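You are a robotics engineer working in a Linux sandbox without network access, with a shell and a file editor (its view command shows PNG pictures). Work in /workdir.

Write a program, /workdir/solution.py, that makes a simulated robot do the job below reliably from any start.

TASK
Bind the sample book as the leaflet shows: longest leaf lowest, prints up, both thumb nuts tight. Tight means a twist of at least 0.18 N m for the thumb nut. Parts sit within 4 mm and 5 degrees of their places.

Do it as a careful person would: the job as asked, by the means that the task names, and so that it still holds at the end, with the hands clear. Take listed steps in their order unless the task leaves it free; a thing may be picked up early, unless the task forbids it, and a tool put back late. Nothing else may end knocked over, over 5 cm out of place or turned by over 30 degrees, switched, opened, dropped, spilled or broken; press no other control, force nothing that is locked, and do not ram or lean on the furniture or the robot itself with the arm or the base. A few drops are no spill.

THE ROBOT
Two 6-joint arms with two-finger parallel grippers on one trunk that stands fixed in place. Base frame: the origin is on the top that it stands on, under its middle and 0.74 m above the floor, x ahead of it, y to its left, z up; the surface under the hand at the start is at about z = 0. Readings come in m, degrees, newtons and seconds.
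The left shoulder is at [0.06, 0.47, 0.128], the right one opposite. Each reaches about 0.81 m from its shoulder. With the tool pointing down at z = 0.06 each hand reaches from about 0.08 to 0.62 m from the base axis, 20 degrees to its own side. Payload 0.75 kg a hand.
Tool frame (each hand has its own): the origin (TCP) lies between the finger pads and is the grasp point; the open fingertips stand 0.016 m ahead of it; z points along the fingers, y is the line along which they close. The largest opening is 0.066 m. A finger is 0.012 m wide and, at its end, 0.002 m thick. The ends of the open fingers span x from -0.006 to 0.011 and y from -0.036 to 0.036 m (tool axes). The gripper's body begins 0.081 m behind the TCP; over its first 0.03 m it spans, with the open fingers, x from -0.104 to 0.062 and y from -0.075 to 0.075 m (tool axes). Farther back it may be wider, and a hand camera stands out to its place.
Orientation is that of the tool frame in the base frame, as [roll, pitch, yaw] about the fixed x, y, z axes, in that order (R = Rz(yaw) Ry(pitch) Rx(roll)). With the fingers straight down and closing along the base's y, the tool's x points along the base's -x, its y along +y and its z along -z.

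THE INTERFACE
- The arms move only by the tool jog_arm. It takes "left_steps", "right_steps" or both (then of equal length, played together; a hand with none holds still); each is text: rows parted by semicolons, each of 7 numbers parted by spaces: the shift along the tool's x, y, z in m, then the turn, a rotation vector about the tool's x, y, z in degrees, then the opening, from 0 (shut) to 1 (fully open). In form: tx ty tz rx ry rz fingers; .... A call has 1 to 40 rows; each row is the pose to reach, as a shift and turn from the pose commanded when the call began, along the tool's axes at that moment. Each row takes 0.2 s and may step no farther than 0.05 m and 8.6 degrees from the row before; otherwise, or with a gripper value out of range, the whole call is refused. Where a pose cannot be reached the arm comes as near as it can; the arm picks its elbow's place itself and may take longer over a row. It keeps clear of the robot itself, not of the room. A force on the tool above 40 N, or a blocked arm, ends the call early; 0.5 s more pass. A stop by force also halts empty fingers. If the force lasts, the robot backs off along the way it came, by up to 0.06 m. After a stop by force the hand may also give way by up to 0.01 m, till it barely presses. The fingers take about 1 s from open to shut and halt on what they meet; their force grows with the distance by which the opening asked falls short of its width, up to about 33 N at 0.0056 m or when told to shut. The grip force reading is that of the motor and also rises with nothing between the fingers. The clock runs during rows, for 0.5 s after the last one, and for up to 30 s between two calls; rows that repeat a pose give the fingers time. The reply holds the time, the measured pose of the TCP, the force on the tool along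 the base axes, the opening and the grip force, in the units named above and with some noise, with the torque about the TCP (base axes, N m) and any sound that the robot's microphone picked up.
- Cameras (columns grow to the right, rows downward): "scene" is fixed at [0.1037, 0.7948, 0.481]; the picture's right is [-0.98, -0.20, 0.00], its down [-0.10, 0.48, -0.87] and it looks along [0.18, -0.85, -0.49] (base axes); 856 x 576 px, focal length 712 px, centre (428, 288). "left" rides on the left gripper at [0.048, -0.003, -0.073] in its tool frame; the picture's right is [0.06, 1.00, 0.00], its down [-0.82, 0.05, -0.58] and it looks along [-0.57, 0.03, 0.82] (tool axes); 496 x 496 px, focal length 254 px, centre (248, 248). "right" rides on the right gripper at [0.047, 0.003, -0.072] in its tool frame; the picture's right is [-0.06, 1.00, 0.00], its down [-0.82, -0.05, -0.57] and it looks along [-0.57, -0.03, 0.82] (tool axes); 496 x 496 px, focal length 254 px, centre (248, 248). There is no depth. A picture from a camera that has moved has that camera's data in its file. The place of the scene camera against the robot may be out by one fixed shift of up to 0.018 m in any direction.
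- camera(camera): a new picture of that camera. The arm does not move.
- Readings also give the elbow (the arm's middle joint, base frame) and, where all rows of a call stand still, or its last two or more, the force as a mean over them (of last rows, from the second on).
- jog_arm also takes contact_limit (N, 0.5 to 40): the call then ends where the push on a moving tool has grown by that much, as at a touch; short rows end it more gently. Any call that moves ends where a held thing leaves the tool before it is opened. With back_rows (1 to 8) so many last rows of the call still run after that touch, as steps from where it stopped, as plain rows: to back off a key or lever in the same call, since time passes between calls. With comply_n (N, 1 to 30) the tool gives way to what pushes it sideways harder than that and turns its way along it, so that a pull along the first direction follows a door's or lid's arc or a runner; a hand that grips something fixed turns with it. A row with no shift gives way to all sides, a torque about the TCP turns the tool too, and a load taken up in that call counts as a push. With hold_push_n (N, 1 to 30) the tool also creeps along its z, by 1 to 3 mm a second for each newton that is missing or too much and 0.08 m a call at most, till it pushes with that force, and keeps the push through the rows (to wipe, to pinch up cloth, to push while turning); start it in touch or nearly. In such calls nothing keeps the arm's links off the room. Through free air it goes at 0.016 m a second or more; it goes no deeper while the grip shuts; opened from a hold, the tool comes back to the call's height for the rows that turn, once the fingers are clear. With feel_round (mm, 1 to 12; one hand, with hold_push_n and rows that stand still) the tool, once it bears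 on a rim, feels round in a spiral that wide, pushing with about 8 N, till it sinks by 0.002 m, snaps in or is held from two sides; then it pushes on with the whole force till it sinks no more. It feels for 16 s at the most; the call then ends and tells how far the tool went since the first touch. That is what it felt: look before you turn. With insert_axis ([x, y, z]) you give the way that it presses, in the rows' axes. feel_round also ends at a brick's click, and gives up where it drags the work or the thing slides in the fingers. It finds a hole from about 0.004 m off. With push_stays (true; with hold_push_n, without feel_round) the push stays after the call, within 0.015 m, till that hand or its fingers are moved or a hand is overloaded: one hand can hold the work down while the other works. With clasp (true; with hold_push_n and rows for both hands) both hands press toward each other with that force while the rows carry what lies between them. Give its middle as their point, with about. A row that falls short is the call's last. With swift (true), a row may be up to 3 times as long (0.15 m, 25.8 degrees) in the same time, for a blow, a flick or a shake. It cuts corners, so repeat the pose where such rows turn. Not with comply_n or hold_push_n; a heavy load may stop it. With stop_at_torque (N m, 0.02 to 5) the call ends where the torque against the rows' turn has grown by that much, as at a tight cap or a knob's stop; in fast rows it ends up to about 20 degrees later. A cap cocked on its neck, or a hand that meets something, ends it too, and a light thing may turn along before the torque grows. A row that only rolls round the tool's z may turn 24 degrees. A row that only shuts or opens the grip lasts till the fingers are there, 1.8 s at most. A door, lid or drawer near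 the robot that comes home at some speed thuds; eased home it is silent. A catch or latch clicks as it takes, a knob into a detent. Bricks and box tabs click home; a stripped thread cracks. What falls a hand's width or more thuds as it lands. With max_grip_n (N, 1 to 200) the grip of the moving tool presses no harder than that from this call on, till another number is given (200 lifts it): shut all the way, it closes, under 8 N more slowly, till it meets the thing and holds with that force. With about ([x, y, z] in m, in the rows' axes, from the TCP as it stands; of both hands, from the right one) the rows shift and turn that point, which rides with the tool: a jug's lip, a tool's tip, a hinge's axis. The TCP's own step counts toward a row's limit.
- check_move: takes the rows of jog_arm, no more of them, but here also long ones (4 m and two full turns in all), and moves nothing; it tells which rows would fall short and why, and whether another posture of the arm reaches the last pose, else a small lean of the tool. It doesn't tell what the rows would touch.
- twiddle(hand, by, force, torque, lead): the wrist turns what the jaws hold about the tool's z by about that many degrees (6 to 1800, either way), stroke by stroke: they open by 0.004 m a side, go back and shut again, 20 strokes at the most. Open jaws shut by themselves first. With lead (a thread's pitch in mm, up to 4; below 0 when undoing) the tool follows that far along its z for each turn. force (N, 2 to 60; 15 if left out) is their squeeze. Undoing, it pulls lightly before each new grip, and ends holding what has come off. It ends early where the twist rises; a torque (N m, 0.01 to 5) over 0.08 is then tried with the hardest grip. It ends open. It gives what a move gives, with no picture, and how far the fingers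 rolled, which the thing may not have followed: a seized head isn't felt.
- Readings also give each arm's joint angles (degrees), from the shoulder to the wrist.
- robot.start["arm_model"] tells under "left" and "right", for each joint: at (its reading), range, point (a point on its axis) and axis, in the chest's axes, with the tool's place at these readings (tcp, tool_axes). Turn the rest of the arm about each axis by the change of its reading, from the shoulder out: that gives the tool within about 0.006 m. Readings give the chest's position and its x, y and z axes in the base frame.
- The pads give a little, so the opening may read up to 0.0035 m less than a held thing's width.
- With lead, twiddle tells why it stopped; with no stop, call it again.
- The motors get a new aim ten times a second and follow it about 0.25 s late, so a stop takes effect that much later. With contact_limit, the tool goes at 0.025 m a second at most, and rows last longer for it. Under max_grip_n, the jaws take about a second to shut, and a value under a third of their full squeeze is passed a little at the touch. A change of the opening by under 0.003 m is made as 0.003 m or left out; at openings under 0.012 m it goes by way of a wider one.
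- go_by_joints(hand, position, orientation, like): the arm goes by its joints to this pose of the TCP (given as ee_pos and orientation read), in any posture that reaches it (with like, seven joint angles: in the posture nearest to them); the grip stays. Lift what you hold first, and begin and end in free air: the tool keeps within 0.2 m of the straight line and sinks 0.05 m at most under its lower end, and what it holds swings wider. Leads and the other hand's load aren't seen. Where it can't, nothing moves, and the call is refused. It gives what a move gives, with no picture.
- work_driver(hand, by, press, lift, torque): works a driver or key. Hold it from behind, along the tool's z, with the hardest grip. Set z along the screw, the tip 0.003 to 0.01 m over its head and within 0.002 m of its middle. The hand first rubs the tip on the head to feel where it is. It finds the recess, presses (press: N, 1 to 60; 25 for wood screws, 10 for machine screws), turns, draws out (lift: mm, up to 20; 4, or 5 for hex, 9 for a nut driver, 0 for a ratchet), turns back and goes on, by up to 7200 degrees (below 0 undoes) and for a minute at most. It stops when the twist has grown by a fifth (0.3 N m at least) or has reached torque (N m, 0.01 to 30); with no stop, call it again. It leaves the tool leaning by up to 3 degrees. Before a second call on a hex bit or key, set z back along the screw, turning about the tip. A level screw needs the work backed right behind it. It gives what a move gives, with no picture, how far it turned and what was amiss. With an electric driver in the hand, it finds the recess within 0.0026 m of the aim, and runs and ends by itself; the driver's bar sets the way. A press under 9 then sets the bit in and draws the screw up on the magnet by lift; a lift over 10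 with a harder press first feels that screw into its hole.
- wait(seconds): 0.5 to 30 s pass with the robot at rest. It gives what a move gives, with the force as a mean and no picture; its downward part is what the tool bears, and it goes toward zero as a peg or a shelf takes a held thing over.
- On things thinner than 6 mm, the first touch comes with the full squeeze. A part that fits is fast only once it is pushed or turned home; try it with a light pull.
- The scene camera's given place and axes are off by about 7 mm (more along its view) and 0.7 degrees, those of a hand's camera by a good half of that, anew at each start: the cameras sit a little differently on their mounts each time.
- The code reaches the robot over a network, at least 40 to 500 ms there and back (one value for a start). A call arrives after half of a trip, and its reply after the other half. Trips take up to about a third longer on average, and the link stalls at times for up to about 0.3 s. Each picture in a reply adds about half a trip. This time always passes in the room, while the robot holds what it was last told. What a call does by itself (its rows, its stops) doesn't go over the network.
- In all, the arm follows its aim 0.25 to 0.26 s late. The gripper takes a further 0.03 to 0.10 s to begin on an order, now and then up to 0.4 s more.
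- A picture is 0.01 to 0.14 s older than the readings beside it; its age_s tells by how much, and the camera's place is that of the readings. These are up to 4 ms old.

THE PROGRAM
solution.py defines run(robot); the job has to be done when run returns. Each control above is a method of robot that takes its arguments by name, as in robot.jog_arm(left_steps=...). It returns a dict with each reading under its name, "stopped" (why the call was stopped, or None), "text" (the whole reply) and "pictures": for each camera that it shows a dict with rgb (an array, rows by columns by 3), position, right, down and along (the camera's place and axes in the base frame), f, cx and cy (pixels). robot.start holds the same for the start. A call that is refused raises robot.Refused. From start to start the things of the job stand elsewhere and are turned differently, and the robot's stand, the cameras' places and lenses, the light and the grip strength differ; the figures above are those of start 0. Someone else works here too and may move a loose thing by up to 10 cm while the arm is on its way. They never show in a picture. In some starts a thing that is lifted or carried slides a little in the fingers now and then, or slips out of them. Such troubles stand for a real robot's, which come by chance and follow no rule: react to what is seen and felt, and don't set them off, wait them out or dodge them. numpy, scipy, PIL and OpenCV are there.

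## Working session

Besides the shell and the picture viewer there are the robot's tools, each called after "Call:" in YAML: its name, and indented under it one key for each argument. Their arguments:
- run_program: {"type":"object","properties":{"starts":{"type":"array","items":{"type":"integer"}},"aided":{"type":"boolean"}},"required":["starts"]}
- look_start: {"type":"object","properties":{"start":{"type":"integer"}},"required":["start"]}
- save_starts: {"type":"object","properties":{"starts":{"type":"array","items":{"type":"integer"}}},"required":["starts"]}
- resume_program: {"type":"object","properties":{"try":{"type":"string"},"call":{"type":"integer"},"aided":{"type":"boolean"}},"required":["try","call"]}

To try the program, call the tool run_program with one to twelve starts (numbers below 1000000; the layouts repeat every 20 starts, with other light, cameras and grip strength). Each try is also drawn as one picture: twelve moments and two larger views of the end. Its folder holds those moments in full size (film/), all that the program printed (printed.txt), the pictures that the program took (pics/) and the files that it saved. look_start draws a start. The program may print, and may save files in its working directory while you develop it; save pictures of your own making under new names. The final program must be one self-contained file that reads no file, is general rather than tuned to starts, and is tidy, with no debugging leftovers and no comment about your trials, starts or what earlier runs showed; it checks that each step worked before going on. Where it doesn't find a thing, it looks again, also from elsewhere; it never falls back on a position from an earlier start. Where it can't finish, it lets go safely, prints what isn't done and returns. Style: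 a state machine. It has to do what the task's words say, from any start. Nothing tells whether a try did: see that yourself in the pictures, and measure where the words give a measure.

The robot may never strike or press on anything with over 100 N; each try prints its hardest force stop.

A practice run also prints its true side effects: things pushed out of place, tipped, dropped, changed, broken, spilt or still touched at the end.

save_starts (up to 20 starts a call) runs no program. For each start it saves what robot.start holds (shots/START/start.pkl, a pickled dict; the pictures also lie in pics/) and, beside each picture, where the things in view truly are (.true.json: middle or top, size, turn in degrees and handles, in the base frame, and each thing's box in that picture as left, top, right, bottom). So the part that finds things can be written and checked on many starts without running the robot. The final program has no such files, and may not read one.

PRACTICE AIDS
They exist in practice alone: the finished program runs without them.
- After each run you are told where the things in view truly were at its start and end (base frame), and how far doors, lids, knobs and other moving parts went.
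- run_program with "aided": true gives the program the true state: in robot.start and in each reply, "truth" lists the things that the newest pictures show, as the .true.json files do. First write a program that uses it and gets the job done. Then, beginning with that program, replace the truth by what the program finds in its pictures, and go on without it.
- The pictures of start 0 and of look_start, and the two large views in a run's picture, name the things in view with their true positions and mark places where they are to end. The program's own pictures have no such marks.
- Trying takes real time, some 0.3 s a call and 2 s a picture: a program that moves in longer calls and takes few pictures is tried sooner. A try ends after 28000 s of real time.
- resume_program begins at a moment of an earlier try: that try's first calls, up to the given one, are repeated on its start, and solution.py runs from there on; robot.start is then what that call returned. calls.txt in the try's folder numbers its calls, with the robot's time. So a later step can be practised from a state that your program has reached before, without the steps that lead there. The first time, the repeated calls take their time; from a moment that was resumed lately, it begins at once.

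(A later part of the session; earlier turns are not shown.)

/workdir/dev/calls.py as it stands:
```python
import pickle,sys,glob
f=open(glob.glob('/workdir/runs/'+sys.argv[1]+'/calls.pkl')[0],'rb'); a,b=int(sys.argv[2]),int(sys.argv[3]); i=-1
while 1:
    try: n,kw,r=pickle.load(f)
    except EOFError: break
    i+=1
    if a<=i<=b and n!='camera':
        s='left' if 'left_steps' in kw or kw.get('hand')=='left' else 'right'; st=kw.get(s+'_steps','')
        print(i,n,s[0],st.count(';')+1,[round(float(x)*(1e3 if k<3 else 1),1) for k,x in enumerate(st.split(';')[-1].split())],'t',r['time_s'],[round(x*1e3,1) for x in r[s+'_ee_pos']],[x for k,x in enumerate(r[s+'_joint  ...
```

Call:
run_program:
  starts: [46,53,49,52,58,47]

```text
start 46: the program ran to its end; ended at 1443 s after 581 calls; force stops 1, the hardest at 40 N; side effects: none; picture: runs/018_start46/film.png
truly, at the start (base frame, m): blue wave leaf middle [0.425, 0.231, 0.016], turned -89.0 degrees; red fern leaf middle [0.26, -0.335, 0.016], turned -90.0 degrees; green grass leaf middle [0.26, 0.19, 0.016], turned 90.0 degrees; purple vine leaf middle [0.43, -0.325, 0.016], turned -90.0 degrees; yellow lozenge leaf middle [0.345, 0.165, 0.016], turned -90.0 degrees; grey scroll leaf middle [0.35, -0.449, 0.016], turned -89.0 degrees; pink blossom leaf middle [0.344, -0.309, 0.016], turned 96.0 degrees; cream title leaf middle [0.345, 0.311, 0.016], turned -90.0 degrees; binding bar middle [0.45, -0.054, 0.005], turned 137.0 degrees; spacer collar middle [0.501, 0.025, 0.012], turned -174.0 degrees; spacer collar middle [0.181, 0.176, 0.012], turned -28.0 degrees; thumb nut middle [0.456, 0.055, 0.007], turned 92.0 degrees; thumb nut middle [0.479, -0.182, 0.007], turned 61.0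 degrees; sample book back middle [0.305, -0.07, 0.028], turned -90.0 degrees; sample book leaflet middle [0.657, -0.085, 0.133], turned -89.0 degrees
truly, at the end (base frame, m): blue wave leaf middle [0.304, -0.069, 0.015], turned -90.0 degrees; red fern leaf middle [0.304, -0.078, 0.018], turned -90.0 degrees; green grass leaf middle [0.304, -0.087, 0.021], turned -90.0 degrees; purple vine leaf middle [0.305, -0.096, 0.024], turned -90.0 degrees; yellow lozenge leaf middle [0.305, -0.105, 0.027], turned -90.0 degrees; grey scroll leaf middle [0.305, -0.114, 0.03], turned -90.0 degrees; pink blossom leaf middle [0.305, -0.123, 0.033], turned -91.0 degrees; cream title leaf middle [0.305, -0.132, 0.036], turned -91.0 degrees; binding bar middle [0.305, -0.161, 0.044], turned 89.0 degrees; spacer collar middle [0.261, -0.161, 0.026], turned 112.0 degrees; spacer collar middle [0.347, -0.162, 0.026], turned 113.0 degrees; thumb nut middle [0.347, -0.162, 0.056], turned -169.0 degrees; thumb nut middle [0.261, -0.161, 0.056], turned 41.0 degrees; sample book back middle [0.305, -0.069, 0.028], turned -90.0 degrees
While in slide_on: the cream leaf does not go on
While in slide_on: the collar does not go on
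While in start_nut: the nut has missed its post
The book is bound.

start 53: the program ran to its end; ended at 1228 s after 509 calls; force stops 0; side effects: none; picture: runs/018_start53/film.png
truly, at the start (base frame, m): blue wave leaf middle [0.375, 0.316, 0.016], turned -87.0 degrees; red fern leaf middle [0.21, -0.235, 0.016], turned -90.0 degrees; green grass leaf middle [0.216, 0.311, 0.016], turned 86.0 degrees; purple vine leaf middle [0.38, -0.251, 0.016], turned -88.0 degrees; yellow lozenge leaf middle [0.298, 0.278, 0.016], turned -91.0 degrees; grey scroll leaf middle [0.295, -0.345, 0.016], turned -90.0 degrees; pink blossom leaf middle [0.293, -0.186, 0.016], turned 90.0 degrees; cream title leaf middle [0.295, 0.411, 0.016], turned -90.0 degrees; binding bar middle [0.108, -0.072, 0.005], turned -1.0 degrees; spacer collar middle [0.435, 0.127, 0.012], turned -52.0 degrees; spacer collar middle [0.129, -0.167, 0.012], turned 54.0 degrees; thumb nut middle [0.378, 0.147, 0.007], turned -133.0 degrees; thumb nut middle [0.455, -0.271, 0.007], turned 123.0 degrees; sample book back middle [0.255, 0.03, 0.028], turned -90.0 degrees; sample book leaflet middle [0.594, -0.016, 0.133], turned -90.0 degrees
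truly, at the end (base frame, m): blue wave leaf middle [0.252, 0.031, 0.015], turned -89.0 degrees; red fern leaf middle [0.254, 0.022, 0.018], turned -90.0 degrees; green grass leaf middle [0.253, 0.013, 0.021], turned -90.0 degrees; purple vine leaf middle [0.254, 0.004, 0.024], turned -90.0 degrees; yellow lozenge leaf middle [0.255, -0.005, 0.027], turned -90.0 degrees; grey scroll leaf middle [0.255, -0.014, 0.03], turned -90.0 degrees; pink blossom leaf middle [0.256, -0.023, 0.033], turned -91.0 degrees; cream title leaf middle [0.256, -0.033, 0.036], turned -93.0 degrees; binding bar middle [0.254, -0.061, 0.044], turned -90.0 degrees; spacer collar middle [0.297, -0.061, 0.026], turned -143.0 degrees; spacer collar middle [0.212, -0.061, 0.026], turned -25.0 degrees; thumb nut middle [0.297, -0.062, 0.056], turned 166.0 degrees; thumb nut middle [0.211, -0.061, 0.056], turned 94.0 degrees
While in grip: the left arm was stopped (stopped in row 4 (left hand): the held thing left the tool; the commanded pose is now the measured one)
The book is bound.

start 49: the program ran to its end; ended at 1705 s after 674 calls; force stops 0; side effects: none; picture: runs/018_start49/film.png
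truly, at the start (base frame, m): blue wave leaf middle [0.319, 0.252, 0.016], turned -90.0 degrees; red fern leaf middle [0.16, -0.285, 0.016], turned -90.0 degrees; green grass leaf middle [0.158, 0.231, 0.016], turned 93.0 degrees; purple vine leaf middle [0.331, -0.274, 0.016], turned -94.0 degrees; yellow lozenge leaf middle [0.245, 0.215, 0.016], turned -90.0 degrees; grey scroll leaf middle [0.245, -0.395, 0.016], turned -90.0 degrees; pink blossom leaf middle [0.243, -0.24, 0.016], turned 92.0 degrees; cream title leaf middle [0.245, 0.361, 0.016], turned -90.0 degrees; binding bar middle [0.408, 0.033, 0.005], turned 176.0 degrees; spacer collar middle [0.108, -0.08, 0.012], turned -38.0 degrees; spacer collar middle [0.035, 0.1, 0.012], turned 158.0 degrees; thumb nut middle [0.092, 0.054, 0.007], turned -111.0 degrees; sample book back middle [0.205, -0.02, 0.028], turned -90.0 degrees; sample book leaflet middle [0.549, 0.039, 0.133], turned -94.0 degrees
truly, at the end (base frame, m): blue wave leaf middle [0.205, -0.021, 0.015], turned -90.0 degrees; red fern leaf middle [0.206, -0.029, 0.018], turned -90.0 degrees; green grass leaf middle [0.205, -0.038, 0.021], turned -90.0 degrees; purple vine leaf middle [0.207, -0.048, 0.024], turned -90.0 degrees; yellow lozenge leaf middle [0.205, -0.056, 0.027], turned -90.0 degrees; grey scroll leaf middle [0.206, -0.066, 0.03], turned -90.0 degrees; pink blossom leaf middle [0.205, -0.075, 0.033], turned -90.0 degrees; cream title leaf middle [0.205, -0.083, 0.036], turned -89.0 degrees; binding bar middle [0.205, -0.112, 0.044], turned 90.0 degrees; spacer collar middle [0.249, -0.113, 0.026], turned 112.0 degrees; spacer collar middle [0.163, -0.113, 0.026], turned -134.0 degrees; thumb nut middle [0.343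, -0.024, 0.013], turned -62.0 degrees
While in slide_on: the cream leaf does not go on
While in aim: the right arm was stopped (stopped in row 19 (right hand): the held thing left the tool; the commanded pose is now the measured one)
While in reach: the nut is not where it was
While in reach: the nut is not where it was
While in reach: the nut is not where it was
While in choose: no hand can bring the nut
While in choose: no hand can bring the nut
While in choose: no hand can bring the nut
Not done: nut, nut

start 52: the program ran to its end; ended at 953 s after 359 calls; force stops 0; side effects: none; picture: runs/018_start52/film.png
truly, at the start (base frame, m): blue wave leaf middle [0.429, 0.367, 0.016], turned -93.0 degrees; red fern leaf middle [0.26, -0.185, 0.016], turned -90.0 degrees; green grass leaf middle [0.264, 0.336, 0.016], turned 88.0 degrees; purple vine leaf middle [0.428, -0.179, 0.016], turned -95.0 degrees; yellow lozenge leaf middle [0.349, 0.314, 0.016], turned -90.0 degrees; grey scroll leaf middle [0.341, -0.306, 0.016], turned -88.0 degrees; pink blossom leaf middle [0.346, -0.167, 0.016], turned 89.0 degrees; cream title leaf middle [0.349, 0.445, 0.016], turned -86.0 degrees; binding bar middle [0.502, -0.073, 0.005], turned 31.0 degrees; spacer collar middle [0.444, 0.027, 0.012], turned -30.0 degrees; spacer collar middle [0.415, 0.094, 0.012], turned 141.0 degrees; thumb nut middle [0.427, 0.173, 0.007], turned 167.0 degrees; thumb nut middle [0.187, 0.055, 0.007], turned -56.0 degrees; sample book back middle [0.305, 0.08, 0.028], turned -90.0 degrees; sample book leaflet middle [0.66, 0.113, 0.133], turned -89.0 degrees
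truly, at the end (base frame, m): blue wave leaf middle [0.306, 0.079, 0.015], turned -90.0 degrees; red fern leaf middle [0.305, 0.071, 0.018], turned -90.0 degrees; green grass leaf middle [0.307, 0.061, 0.021], turned -90.0 degrees; purple vine leaf middle [0.305, 0.052, 0.024], turned -90.0 degrees; yellow lozenge leaf middle [0.305, 0.043, 0.027], turned -90.0 degrees; grey scroll leaf middle [0.307, 0.034, 0.03], turned -90.0 degrees; pink blossom leaf middle [0.346, -0.167, 0.016], turned 89.0 degrees; cream title leaf middle [0.306, 0.016, 0.033], turned -90.0 degrees; binding bar middle [0.502, -0.073, 0.005], turned 31.0 degrees; spacer collar middle [0.444, 0.027, 0.012], turned -30.0 degrees; spacer collar middle [0.415, 0.094, 0.012], turned 141.0 degrees; thumb nut middle [0.427, 0.173, 0.007], turned 167.0 degrees; thumb nut middle [0.187, 0.055, 0.007], turned -56.0 degrees; sample book back middle [0.306, 0.079, 0.028], turned -90.0 degrees
While in reach: the cream leaf is not where it was
While in search: the cream leaf was not found
While in search: the cream leaf was not found
Not done: cream leaf, collar, collar, bar, nut, nut

start 58: the program ran to its end; ended at 943 s after 472 calls; force stops 0; side effects: none; picture: runs/018_start58/film.png
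truly, at the start (base frame, m): blue wave leaf middle [0.321, 0.324, 0.016], turned -93.0 degrees; red fern leaf middle [0.16, -0.235, 0.016], turned -90.0 degrees; green grass leaf middle [0.16, 0.309, 0.016], turned 91.0 degrees; purple vine leaf middle [0.336, -0.264, 0.016], turned -92.0 degrees; yellow lozenge leaf middle [0.241, 0.281, 0.016], turned -92.0 degrees; grey scroll leaf middle [0.248, -0.339, 0.016], turned -88.0 degrees; pink blossom leaf middle [0.25, -0.188, 0.016], turned 92.0 degrees; cream title leaf middle [0.245, 0.411, 0.016], turned -90.0 degrees; binding bar middle [0.326, 0.009, 0.005], turned -17.0 degrees; spacer collar middle [0.405, -0.004, 0.012], turned 166.0 degrees; spacer collar middle [0.312, 0.098, 0.012], turned -137.0 degrees; thumb nut middle [0.413, 0.119, 0.007], turned 8.0 degrees; thumb nut middle [0.51, -0.252, 0.007], turned 107.0 degrees; sample book leaflet middle [0.549, 0.004, 0.133], turned -92.0 degrees; sample book back middle [0.205, 0.03, 0.028], turned -90.0 degrees
truly, at the end (base frame, m): blue wave leaf middle [0.229, -0.006, 0.024], turned -120.0 degrees; red fern leaf middle [0.223, -0.012, 0.027], turned -119.0 degrees; green grass leaf middle [0.219, -0.021, 0.03], turned -119.0 degrees; purple vine leaf middle [0.215, -0.028, 0.033], turned -119.0 degrees; yellow lozenge leaf middle [0.209, -0.036, 0.036], turned -119.0 degrees; grey scroll leaf middle [0.205, -0.044, 0.039], turned -119.0 degrees; pink blossom leaf middle [0.201, -0.052, 0.042], turned -119.0 degrees; cream title leaf middle [0.197, -0.06, 0.045], turned -120.0 degrees; binding bar middle [0.181, -0.085, 0.053], turned -121.0 degrees; spacer collar middle [0.146, -0.063, 0.035], turned -45.0 degrees; spacer collar middle [0.219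, -0.106, 0.035], turned 27.0 degrees; thumb nut middle [0.219, -0.107, 0.069], turned 20.0 degrees; thumb nut middle [0.51, -0.252, 0.007], turned 107.0 degrees
While in run_down: the book back's print was not found
While in inspect: the book back's print was not found
While in run_down: the book back's print was not found
While in inspect: the book back's print was not found
While in run_down: the book back's print was not found
While in inspect: the book back's print was not found
While in run_down: the book back's print was not found
Not done: nut, nut

start 47: the program ran to its end; ended at 1664 s after 612 calls; force stops 0; side effects: none; picture: runs/018_start47/film.png
truly, at the start (base frame, m): blue wave leaf middle [0.43, 0.305, 0.016], turned -90.0 degrees; red fern leaf middle [0.261, -0.239, 0.016], turned -87.0 degrees; green grass leaf middle [0.261, 0.316, 0.016], turned 85.0 degrees; purple vine leaf middle [0.429, -0.247, 0.016], turned -90.0 degrees; yellow lozenge leaf middle [0.346, 0.274, 0.016], turned -94.0 degrees; grey scroll leaf middle [0.34, -0.36, 0.016], turned -88.0 degrees; pink blossom leaf middle [0.343, -0.206, 0.016], turned 89.0 degrees; cream title leaf middle [0.346, 0.409, 0.016], turned -92.0 degrees; binding bar middle [0.498, 0.091, 0.005], turned -170.0 degrees; spacer collar middle [0.169, 0.149, 0.012], turned 89.0 degrees; spacer collar middle [0.438, -0.078, 0.012], turned 16.0 degrees; thumb nut middle [0.569, 0.282, 0.007], turned -112.0 degrees; thumb nut middle [0.417, 0.104, 0.007], turned -121.0 degrees; sample book back middle [0.305, 0.03, 0.028], turned -90.0 degrees; sample book leaflet middle [0.64, 0.013, 0.133], turned -88.0 degrees
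truly, at the end (base frame, m): blue wave leaf middle [0.306, 0.029, 0.015], turned -90.0 degrees; red fern leaf middle [0.305, 0.02, 0.018], turned -90.0 degrees; green grass leaf middle [0.307, 0.011, 0.021], turned -90.0 degrees; purple vine leaf middle [0.306, 0.002, 0.024], turned -90.0 degrees; yellow lozenge leaf middle [0.305, -0.007, 0.027], turned -90.0 degrees; grey scroll leaf middle [0.307, -0.016, 0.03], turned -91.0 degrees; pink blossom leaf middle [0.306, -0.025, 0.033], turned -91.0 degrees; cream title leaf middle [0.306, -0.034, 0.036], turned -90.0 degrees; binding bar middle [0.306, -0.062, 0.044], turned -90.0 degrees; spacer collar middle [0.349, -0.062, 0.026], turned 145.0 degrees; spacer collar middle [0.263, -0.062, 0.026], turned -22.0 degrees; thumb nut middle [0.262, -0.063, 0.056], turned -97.0 degrees; thumb nut middle [0.348, -0.063, 0.056], turned 93.0 degrees
While in slide_on: the collar is not in the fingers as it should be
While in reach: the nut is not where it was
The book is bound.
```

```bash
cd /workdir; grep "found\|picture\|leaflet" runs/018_start52/log.txt | head -40 | cut -c1-150; grep -A8 "PLAN pink" runs/018_start52/log.txt | cut -c1-150; echo; grep -A60 "== start_nut" runs/018_start58/log.txt | head -48 | cut -c1-170
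```

```text
leaflet [(array([256.39,  35.  ,   0.  ]), np.float64(0.8840737687870518), np.float64(215.0))]
   picture 0 [ 51.31 166.   334.42]
   found cream leaf 0.99 [ 45.18 337.83  15.86] yaw -86 tilt 0
   found nut 0.86 [-119.02  -24.82   -0.38] yaw 0 tilt 0
   found pink leaf 0.75 [ 45.19 336.66  17.15] yaw -86 tilt 3
   found green leaf 0.75 [-38.93 332.4   15.33] yaw 88 tilt 0
   picture 1 [ 70.91 230.9  333.46]
   found blue leaf 0.87 [119.25 196.98  14.62] yaw -93 tilt 0
   found collar 0.83 [138.23 -52.36  -0.45] yaw 0 tilt 1
   found nut 0.71 [120.89  94.48   0.25] yaw -0 tilt 0
   picture 2 [ 34.19  39.29 334.7 ]
   picture 3 [-90.21  -3.65 328.49]
   found bar 0.92 [ 198.99 -153.24    0.25] yaw 121 tilt 0
   found collar 0.90 [111.73  15.05  -0.44] yaw 0 tilt 0
   picture 4 [  45.89 -332.45  342.18]
   found grey leaf 0.91 [  37.04 -434.46   15.23] yaw -88 tilt 0
   found red leaf 0.79 [ -45.16 -349.13   17.63] yaw -90 tilt 1
   picture 5 [  64.79 -383.62  339.94]
   found purple leaf 0.93 [ 114.76 -324.31   15.22] yaw -95 tilt 0
   picture 6 [  19.49 -195.11  337.95]
   picture 7 [-101.46 -154.52  341.15]
   picture 8 [ 32.34 399.07 332.32]
   picture 9 [ 82.08  65.43 332.42]
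   picture 10 [ 51.1  247.7  334.13]
   picture 11 [  21.41 -553.54  336.43]
   picture 12 [  78.76 -217.54  340.66]
   picture 13 [  47.2  -413.28  342.04]
   picture 14 [-132.14   34.75  329.51]
   picture 15 [ 84.25 331.84 332.83]
   found yellow leaf 0.73 [ 42.34 180.6   14.47] yaw -90 tilt 1
   picture 83 [ 94.73 340.07 251.3 ]
   picture 84 [ 45.13 289.25 255.42]
   picture 85 [ 43.42 385.39 251.97]
   picture 86 [-88.5   -2.29 331.96]
   picture 87 [ 32.46  39.3  334.41]
   picture 88 [ 72.07 232.7  334.26]
   picture 89 [ 50.91 165.39 335.9 ]
   picture 90 [ 32.4  401.52 331.53]
   picture 91 [ 81.23  63.61 333.49]
   picture 92 [ 52.09 247.5  336.26]
PLAN pink leaf left yaw 0 tilt 14 [ 45.19 336.66  17.15] -86 [  0. -92.  32.] -90
== reach call 208 t 456
   fit 71 pink leaf r0.65 b0.79 p0.88 v1.00 e1.00 h0.83 [ 0.16  0.04  0.17 -1.14 -0.36 -1.36]
   miss [ 0.13 -0.04  0.11  1.31 -0.39 17.98]
   fit 72 pink leaf r0.62 b0.69 p0.87 v1.00 e1.00 h0.84 [ 0.19  0.61 -0.1  -0.23 -0.26 -0.3 ]
   fit 73 pink leaf r0.77 b0.93 p0.88 v1.00 e1.00 h0.84 [ 0.38  2.18 -0.25 -0.02 -0.28 -0.77]
   miss [ 0.01  0.09 -0.03 -0.03 -0.16 -0.92]
== grip call 215 t 476
   grip width 53.3 [ 0.01  0.19 -0.03 -0.27 -0.15 -1.41]

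== start_nut call 416 t 714
   print 2543 m 0.2 shift [-0.13 -0.05  0.  ] [-0.01 -0.02 -0.07]
   fit 161 nut r0.87 b0.95 p1.00 v0.70 e1.00 h0.02 [ 0.03 -0.62  0.   -0.    0.06 -0.03]
  at [ 0.32 -0.3  -0.14  0.06  0.05  8.39] z 57.4 w 25.2
   twiddle {'by': 300, 'force': 12, 'torque': 0.25} 223.0 5 the arm has no room for the strokes w 25.5
== run_down call 419 t 758
   print 2608 m 2.1 shift [ 1.22 -1.64  0.03] [ 0.03 -0.02 -0.03]
   fit 162 nut r0.80 b0.90 p1.00 v1.00 e1.00 h0.03 [ 0.01  0.04 -0.    0.34 -0.44  1.11]
  nut [-0.34  0.44  7.71] hand [-0.86  0.11  0.26 -0.34  1.81  6.5 ]
   twiddle {'by': 800, 'force': 12, 'torque': 0.25} 237.0 4 the force on the tool changed by as much as was asked; the commanded pose is now the measured one w 66.1
   print 3065 m 1.8 shift [ 1.09 -1.45  0.12] [-0.08 -0.04  0.  ]
   fit 163 nut r0.80 b0.95 p1.00 v1.00 e1.00 h0.02 [-0.07 -0.12  0.    0.06  0.1   0.21]
  nut [-0.41  0.35  7.09] hand [ 0.15 -0.17 -0.46 -2.06 -0.11  2.65]
   twiddle {'by': 800, 'force': 12, 'torque': 0.25} 296.0 5 the twist at the wrist rose to the torque asked for w 39.9
   print 0 m 1.5 shift [-2.06 -0.17 -0.04] [-0.03 -0.   -0.01]
   picture 164 [ -1.81 -92.31 150.46]
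   print 20 m 7.4 shift [ 5.23  8.03 -0.06] [-0.   -0.02  0.01]
   picture 165 [ -1.81 -92.31 150.46]
TROUBLE run_down the book back's print was not found [46.199999999999996, 31.8]
== recover call 438 t 897
== inspect call 441 t 900
   print 0 m 1.5 shift [1.   1.91 0.01] [-0.02 -0.   -0.  ]
   picture 166 [ -5.14 -93.   157.12]
   print 0 m 10.5 shift [-8.89  9.01  0.09] [-0.01 -0.01 -0.  ]
   picture 167 [ -5.14 -93.   157.12]
TROUBLE inspect the book back's print was not found [46.5, 31.8]
== recover call 442 t 900
== choose call 444 t 902
== run_down call 444 t 902
   print 0 m 3.4 shift [-4.83 -1.12 -0.03] [-0.03 -0.02  0.  ]
   picture 168 [ -8.6  -95.36 159.57]
   print 0 m 7.8 shift [ 5.9  -8.13 -0.08] [-0.02  0.01 -0.01]
   picture 169 [ -8.6  -95.36 159.57]
TROUBLE run_down the book back's print was not found [46.5, 31.8]
== recover call 447 t 904
== inspect call 450 t 908
   print 0 m 3.6 shift [-4.25 -3.03 -0.08] [ 0.01  0.02 -0.  ]
   picture 170 [ -9.71 -95.65 161.87]
   print 0 m 3.6 shift [-4.25 -3.03 -0.08] [ 0.01  0.02 -0.  ]
   picture 171 [ -9.71 -95.65 161.87]
TROUBLE inspect the book back's print was not found [46.5, 31.8]
== recover call 451 t 908
== choose call 453 t 910
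== run_down call 453 t 910
   print 0 m 4.1 shift [ 1.94  5.06 -0.08] [ 0.02  0.01 -0.01]
   picture 172 [-11.72 -96.24 162.81]
   print 45 m 5.9 shift [ 2.95  6.96 -0.02] [-0.01  0.01 -0.01]
   picture 173 [-11.72 -96.24 162.81]
```

```bash
cd /workdir && python3 dev/calls.py 018_start58 415 438 | cut -c1-420; for r in 46 53 47; do echo "#### $r"; grep -A400 "== start_nut" runs/018_start$r/log.txt | grep "twiddle\|  nut\|==\|TROUB\|  at" | cut -c1-170; done
```

```text
415 jog_arm l 2 [-2.4, -3.3, -19.9, 2.5, -0.9, 0.1, 0.0] t 714.2 [247.4, -63.4, 74.0] [71.9, 48.2, 43.9, -3.6, 87.3, 70.2] [0.4, -6.2, -0.5] 0.0252 19.6 None ["left joints allow a turn about the tool's z of: [240.0, -100.0]"]
417 jog_arm l 4 [5.5, 6.0, 30.4, -3.4, 0.4, 0.7, 0.0] t 715.9 [247.6, -63.2, 72.5] [72.1, 47.9, 44.6, -4.3, 86.8, 70.2] [-0.3, -1.7, 14.6] 0.0252 20.0 None ["left joints allow a turn about the tool's z of: [240.0, -100.0]"]
419 twiddle l 1 [] t 758.3 [250.2, -68.1, 66.3] [72.3, 52.3, 37.5, -4.9, 91.1, -175.2] [2.0, -5.1, 5.7] 0.0255 11.5 the arm has no room for the strokes ['fingers rolled: 223.0', 'strokes: 5']
420 jog_arm l 2 [0.0, 0.0, 0.0, 0.0, 0.0, 0.0, 0.7] t 759.6 [247.5, -68.5, 62.5] [72.5, 52.3, 38.2, -4.9, 90.5, -175.2] [2.2, -6.8, 0.4] 0.0473 0.0 None ["left joints allow a turn about the tool's z of: [0.0, -350.0]"]
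421 jog_arm l 32 [-5.1, -2.8, -18.0, -1.9, 5.3, 114.3, 0.7] t 766.6 [246.1, -63.5, 75.1] [70.9, 49.4, 41.3, -0.4, 89.8, 67.7] [0.6, -2.5, -1.7] 0.0473 0.1 None ["left joints allow a turn about the tool's z of: [240.0, -100.0]"]
423 jog_arm l 2 [-3.4, 2.4, 3.5, -0.4, -0.3, -1.2, 0.7] t 767.9 [249.1, -62.6, 75.1] [70.6, 49.4, 41.3, -0.4, 89.8, 68.7] [0.0, -3.1, -0.6] 0.0473 0.1 None ["left joints allow a turn about the tool's z of: [240.0, -100.0]"]
424 jog_arm l 2 [3.3, 0.0, 3.9, -0.3, 0.1, 0.3, 0.7] t 768.9 [248.5, -61.3, 67.7] [70.6, 49.3, 42.7, -0.4, 88.7, 68.8] [4.2, -8.9, -0.9] 0.0473 0.0 None ["left joints allow a turn about the tool's z of: [240.0, -100.0]"]
425 jog_arm l 2 [-0.5, -2.1, -8.5, 0.6, -0.3, 0.0, 0.7] t 769.9 [247.9, -62.8, 76.0] [70.7, 49.2, 41.5, -0.4, 89.6, 68.8] [2.9, -8.1, 0.2] 0.0473 0.0 None ["left joints allow a turn about the tool's z of: [240.0, -100.0]"]
426 jog_arm l 2 [-1.5, 4.9, 26.7, -2.4, 0.8, 0.1, 0.7] t 770.8 [248.1, -60.5, 65.7] [70.7, 49.7, 42.5, -0.7, 89.0, 68.4] [-2.0, 5.0, -0.4] 0.0473 0.0 None ["left joints allow a turn about the tool's z of: [240.0, -100.0]"]
427 twiddle l 1 [] t 844.0 [249.0, -63.5, 71.9] [70.9, 52.3, 36.3, -1.0, 93.6, -174.9] [2.0, -7.5, 0.3] 0.0661 0.1 the force on the tool changed by as much as was asked; the commanded pose is now the measured one ['fingers rolled: 237.0', 'strokes: 4']
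428 jog_arm l 2 [0.0, 0.0, 0.0, 0.0, 0.0, 0.0, 0.7] t 845.1 [248.6, -63.2, 68.3] [70.8, 52.3, 37.0, -0.8, 93.0, -175.0] [4.1, -10.7, 1.0] 0.0479 0.2 None ["left joints allow a turn about the tool's z of: [0.0, -350.0]"]
429 jog_arm l 32 [-1.6, -0.3, -12.8, 2.1, 2.6, 116.0, 0.7] t 852.2 [247.2, -60.8, 81.3] [70.6, 47.9, 43.0, -0.1, 89.0, 68.4] [1.0, -3.7, -0.2] 0.0479 0.1 None ["left joints allow a turn about the tool's z of: [240.0, -100.0]"]
431 jog_arm l 2 [0.6, -0.8, 24.6, -2.3, 0.1, 0.1, 0.7] t 853.5 [247.7, -62.3, 72.4] [70.7, 49.1, 42.3, -0.5, 88.9, 68.6] [-1.9, 6.3, -0.7] 0.0479 0.0 None ["left joints allow a turn about the tool's z of: [240.0, -100.0]"]
432 jog_arm l 2 [-2.8, 1.5, 1.1, -0.2, 0.1, -0.3, 0.7] t 854.4 [248.0, -62.8, 71.5] [70.7, 49.3, 42.1, -0.5, 89.0, 68.8] [-2.2, 6.4, -1.0] 0.0479 0.0 None ["left joints allow a turn about the tool's z of: [240.0, -100.0]"]
433 jog_arm l 2 [0.1, 2.3, -14.4, 0.8, -0.3, -0.1, 0.7] t 855.4 [247.7, -60.6, 72.8] [70.7, 49.3, 41.8, -0.6, 89.9, 69.0] [1.1, -3.4, -0.5] 0.0479 0.1 None ["left joints allow a turn about the tool's z of: [240.0, -100.0]"]
434 jog_arm l 2 [-0.4, -2.9, 1.3, 1.0, -0.0, 0.2, 0.7] t 856.3 [249.5, -62.4, 68.9] [70.6, 49.2, 42.8, -0.6, 88.3, 69.0] [3.1, -9.9, 0.1] 0.0479 0.0 None ["left joints allow a turn about the tool's z of: [240.0, -100.0]"]
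435 twiddle l 1 [] t 889.9 [249.3, -60.6, 57.0] [70.7, 48.4, 46.6, -1.0, 84.8, -127.7] [-1.6, 2.0, -0.7] 0.0399 0.1 the twist at the wrist rose to the torque asked for ['fingers rolled: 296.0', 'strokes: 5']
436 jog_arm l 2 [0.0, 0.0, 0.0, 0.0, 0.0, 0.0, 0.7] t 891.0 [248.3, -61.0, 54.4] [70.8, 48.4, 47.2, -0.9, 84.2, -127.8] [0.0, 0.0, -1.3] 0.0479 0.0 None ["left joints allow a turn about the tool's z of: [40.0, -300.0]"]
437 jog_arm l 26 [-0.3, 1.8, -12.5, -1.7, -1.0, 163.3, 0.7] t 896.8 [255.5, -59.0, 74.0] [69.9, 49.2, 41.7, -0.5, 89.7, 68.1] [-0.2, 5.9, 5.3] 0.0462 0.0 None ["left joints allow a turn about the tool's z of: [240.0, -100.0]"]
#### 46
== start_nut call 462 t 802
  at [ 0.19 -0.23  0.28  0.31  0.02  8.42] z 57.4 w 25.2
   twiddle {'by': 300, 'force': 12, 'torque': 0.25} 300.0 4 None w 39.6
== run_down call 465 t 833
  nut [0.28 0.38 6.98] hand [ 0.12 -0.2   0.07 -1.96 -0.75 -0.12]
   twiddle {'by': 800, 'force': 12, 'torque': 0.25} 800.0 6 None w 65.5
  nut [0.18 0.05 4.18] hand [ 0.16  0.3   0.24  0.46 -1.1  -0.23]
   twiddle {'by': 800, 'force': 12, 'torque': 0.25} 640.0 5 None w 65.5
  nut [0.08 0.08 2.14] hand [-0.02  0.12 -0.03 -0.89  1.96 -0.06]
   twiddle {'by': 800, 'force': 12, 'torque': 0.25} 538.0 7 the force on the tool passed its limit at 40 N (the readings are from after the stop); the commanded pose is n
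  nut [0.28 0.45 0.95] hand [-0.17 -0.13 -0.17 -0.87 -0.03 -0.42]
== tighten call 494 t 1068
  nut [0.29 0.38 1.07] hand [-0.38 -0.45  0.04 -5.16  1.49 -2.42]
   twiddle {'by': 40, 'force': 60, 'torque': 0.25} 7.0 2 the twist at the wrist rose to the torque asked for w 60.8
== choose call 504 t 1096
== reach call 504 t 1096
== grip call 510 t 1105
== aim call 513 t 1108
  at [ 0.22 -0.07  0.22  0.79  2.57 23.98] z 73.0 w 25.2
  at [ 0.63 -0.61  0.17  0.6   1.6  14.8 ] z 63.8 w 25.2
  at [-0.01 -0.51 -0.25  0.78  0.17  9.32] z 58.3 w 25.2
  at [ 0.05 -0.07 -0.16 -0.48  0.08  9.96] z 59.0 w 25.2
== start_nut call 527 t 1125
  at [ 0.11  2.99 -0.17 -2.01 -0.17  5.89] z 54.9 w 25.2
TROUBLE start_nut the nut has missed its post [61.9, 25.2]
== recover call 529 t 1127
== aim call 530 t 1128
  at [-0.24 -0.22  0.04  0.12  0.73 22.86] z 71.9 w 25.2
  at [ 0.23  0.27 -0.06  0.2   0.64 15.24] z 64.2 w 25.2
  at [-0.3  -0.18 -0.21  0.58 -0.22 10.92] z 59.9 w 25.2
== start_nut call 538 t 1134
  at [-0.32  1.77  0.2  -1.55 -0.35  8.88] z 57.9 w 25.2
   twiddle {'by': 300, 'force': 12, 'torque': 0.25} 300.0 4 None w 59.4
== run_down call 541 t 1171
  nut [-0.67  0.28  7.91] hand [ 0.01  0.09  0.27 -0.62  0.18 -0.16]
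   twiddle {'by': 800, 'force': 12, 'torque': 0.25} 630.0 5 None w 65.9
  nut [-0.52  0.07  5.53] hand [-0.15 -0.01  0.21 -1.   -0.01  0.61]
   twiddle {'by': 800, 'force': 12, 'torque': 0.25} 630.0 5 None w 65.9
  nut [-0.84  0.32  3.17] hand [ 0.14 -0.06 -0.33 -0.81 -0.78  0.57]
   twiddle {'by': 800, 'force': 12, 'torque': 0.25} 614.0 6 the twist at the wrist rose to the torque asked for w 64.1
  nut [-0.88  0.09  1.42] hand [-0.03  0.    0.17 -0.14 -1.53  0.73]
== tighten call 570 t 1414
  nut [-0.85 -0.01  1.17] hand [-0.13  0.2   0.35 -1.05  1.28  0.13]
   twiddle {'by': 40, 'force': 60, 'torque': 0.25} 24.0 2 the twist at the wrist rose to the torque asked for w 41.8
== choose call 580 t 1437
== finish call 580 t 1437
#### 53
== start_nut call 412 t 666
  at [ 0.2   0.1   0.09 -0.53 -0.6   7.86] z 56.9 w 25.2
   twiddle {'by': 300, 'force': 12, 'torque': 0.25} 300.0 5 None w 66.0
== run_down call 415 t 730
  nut [-0.21  0.01  7.16] hand [ 0.02  0.03 -0.02 -0.66 -0.38 -0.3 ]
   twiddle {'by': 800, 'force': 12, 'torque': 0.25} 800.0 6 None w 65.5
  nut [-0.06 -0.23  4.33] hand [-0.07  0.06  0.15 -0.22  0.83  0.07]
   twiddle {'by': 800, 'force': 12, 'torque': 0.25} 800.0 6 None w 39.6
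  nut [-0.64  0.07  1.76] hand [ 0.2  -0.02 -0.08 -1.33  0.05 -0.06]
   twiddle {'by': 800, 'force': 12, 'torque': 0.25} 233.0 4 the twist at the wrist rose to the torque asked for w 65.8
  nut [0.14 0.39 1.02] hand [-0.14 -0.29 -0.16 -1.69  1.16 -1.77]
== tighten call 441 t 940
  nut [-0.02  0.35  1.16] hand [-0.05 -0.2   0.05 -3.04 -0.12 -0.59]
   twiddle {'by': 40, 'force': 60, 'torque': 0.25} 0.0 2 the twist at the wrist rose to the torque asked for w 41.3
== choose call 451 t 962
== reach call 451 t 962
== grip call 457 t 974
== aim call 460 t 977
  at [ 0.1  -1.77 -0.45 -0.86  2.76 24.67] z 73.7 w 25.2
  at [ 0.7  -0.04 -0.23 -2.88  3.96 11.37] z 60.4 w 25.2
  at [-0.35 -1.3  -0.21  0.15  0.18  9.27] z 58.3 w 25.2
== start_nut call 469 t 990
  at [-0.34 -0.5  -0.14  0.88 -0.26  8.32] z 57.3 w 25.2
   twiddle {'by': 300, 'force': 12, 'torque': 0.25} 300.0 3 None w 65.5
== run_down call 472 t 1033
  nut [-0.01  0.32  6.35] hand [-0.12 -0.18  0.1  -0.73  0.42 -0.03]
   twiddle {'by': 800, 'force': 12, 'torque': 0.25} 800.0 5 None w 41.5
  nut [-0.75 -0.1   4.28] hand [ 0.13  0.07 -0.   -1.99 -0.5   0.35]
   twiddle {'by': 800, 'force': 12, 'torque': 0.25} 800.0 5 None w 42.5
  nut [-0.76 -0.08  1.43] hand [ 0.24 -0.02  0.08 -1.44  0.03 -0.41]
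   twiddle {'by': 800, 'force': 12, 'torque': 0.25} 190.0 3 the twist at the wrist rose to the torque asked for w 42.7
  nut [-0.51  0.33  0.91] hand [ 0.03 -0.05  0.03 -1.09  0.3  -0.7 ]
== tighten call 500 t 1201
  nut [-0.69  0.33  1.11] hand [-0.01 -0.03  0.03 -2.88  0.34 -0.04]
   twiddle {'by': 40, 'force': 60, 'torque': 0.25} 9.0 2 the twist at the wrist rose to the torque asked for w 41.0
== choose call 508 t 1221
== finish call 508 t 1221
#### 47
== start_nut call 464 t 781
  at [-0.16  0.15  0.21 -0.14 -0.51  8.48] z 57.5 w 25.5
   twiddle {'by': 300, 'force': 12, 'torque': 0.25} 300.0 4 None w 66.0
== run_down call 467 t 828
  nut [-0.12  0.36  7.44] hand [-0.27 -0.12  0.04 -1.45  0.18 -0.15]
   twiddle {'by': 800, 'force': 12, 'torque': 0.25} 655.0 6 None w 65.8
  nut [-0.01  0.44  5.09] hand [-0.13 -0.09  0.1  -0.68 -0.11  0.05]
   twiddle {'by': 800, 'force': 12, 'torque': 0.25} 280.0 4 None w 65.6
  nut [-0.03  0.43  3.98] hand [-0.18 -0.1   0.15 -1.92  1.2  -1.96]
   twiddle {'by': 800, 'force': 12, 'torque': 0.25} 461.0 5 None w 66.0
  nut [0.14 0.16 2.01] hand [-0.15 -0.02 -0.24 -0.99  0.59 -0.3 ]
   twiddle {'by': 800, 'force': 12, 'torque': 0.25} 393.0 5 the twist at the wrist rose to the torque asked for w 66.0
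  nut [-0.2  -0.14  0.58] hand [-0.06  0.26  0.24 -0.7   0.02 -0.  ]
== tighten call 497 t 1191
  nut [-0.18  0.08  0.75] hand [ 0.15  0.09  0.23 -2.63  0.26  0.46]
   twiddle {'by': 40, 'force': 60, 'torque': 0.25} 8.0 2 the twist at the wrist rose to the torque asked for w 42.0
== choose call 507 t 1214
== reach call 507 t 1214
== grip call 514 t 1236
== put_down call 517 t 1239
== choose call 523 t 1254
== reach call 523 t 1254
== grip call 533 t 1279
== aim call 536 t 1283
  at [-0.17 -0.34 -0.36 -1.09  1.38 25.02] z 74.0 w 26.8
  at [ 0.38 -0.52  0.1  -0.23  1.35 13.23] z 62.2 w 26.8
  at [ 0.09 -0.12 -0.09  0.85  0.01 10.81] z 59.8 w 26.6
  at [ 0.33 -0.35 -0.02  2.08  1.11 11.44] z 60.4 w 26.6
  at [ 0.28 -0.78 -0.09  0.51 -0.41 10.84] z 59.8 w 26.6
== start_nut call 552 t 1302
  at [-0.07  1.    0.57 -0.21 -0.9   7.67] z 56.7 w 25.3
   twiddle {'by': 300, 'force': 12, 'torque': 0.25} 300.0 4 None w 65.6
== run_down call 555 t 1347
  nut [-0.29  0.34  6.67] hand [-0.02 -0.34 -0.16 -1.15 -0.1   0.45]
   twiddle {'by': 800, 'force': 12, 'torque': 0.25} 711.0 7 the twist at the wrist rose to the torque asked for w 63.6
  nut [-0.64  0.35  4.72] hand [-0.08  0.01 -0.03 -0.9  -0.02 -0.07]
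   twiddle {'by': 800, 'force': 12, 'torque': 0.25} 800.0 6 None w 61.6
  nut [-0.71 -0.07  1.91] hand [ 0.12 -0.16  0.08 -1.92  0.4   1.68]
   twiddle {'by': 800, 'force': 12, 'torque': 0.25} 274.0 5 the twist at the wrist rose to the torque asked for w 66.0
  nut [-1.2   0.47  1.57] hand [ 0.06  0.03 -0.32 -0.97 -0.24 -0.52]
== tighten call 579 t 1588
  nut [-1.24  0.38  1.56] hand [ 0.04  0.02  0.02 -2.63 -0.14  0.17]
   twiddle {'by': 40, 'force': 60, 'torque': 0.25} 40.0 1 None w 41.8
  nut [-1.03  0.41  1.38] hand [-0.34 -0.15 -0.35 -4.2   0.61 -1.35]
   twiddle {'by': 40, 'force': 60, 'torque': 0.25} 40.0 1 None w 41.8
  nut [-1.35  0.36  1.86] hand [ 0.04  0.07 -0.01 -2.64 -0.79  1.27]
   twiddle {'by': 40, 'force': 60, 'torque': 0.25} 25.0 2 the twist at the wrist rose to the torque asked for w 41.8
  nut [-0.7   0.26  1.26] hand [-0.32 -0.26  0.03 -2.79  0.15 -0.53]
   twiddle {'by': 40, 'force': 60, 'torque': 0.25} 0.0 2 the twist at the wrist rose to the torque asked for w 41.8
== choose call 611 t 1657
== finish call 611 t 1657
```

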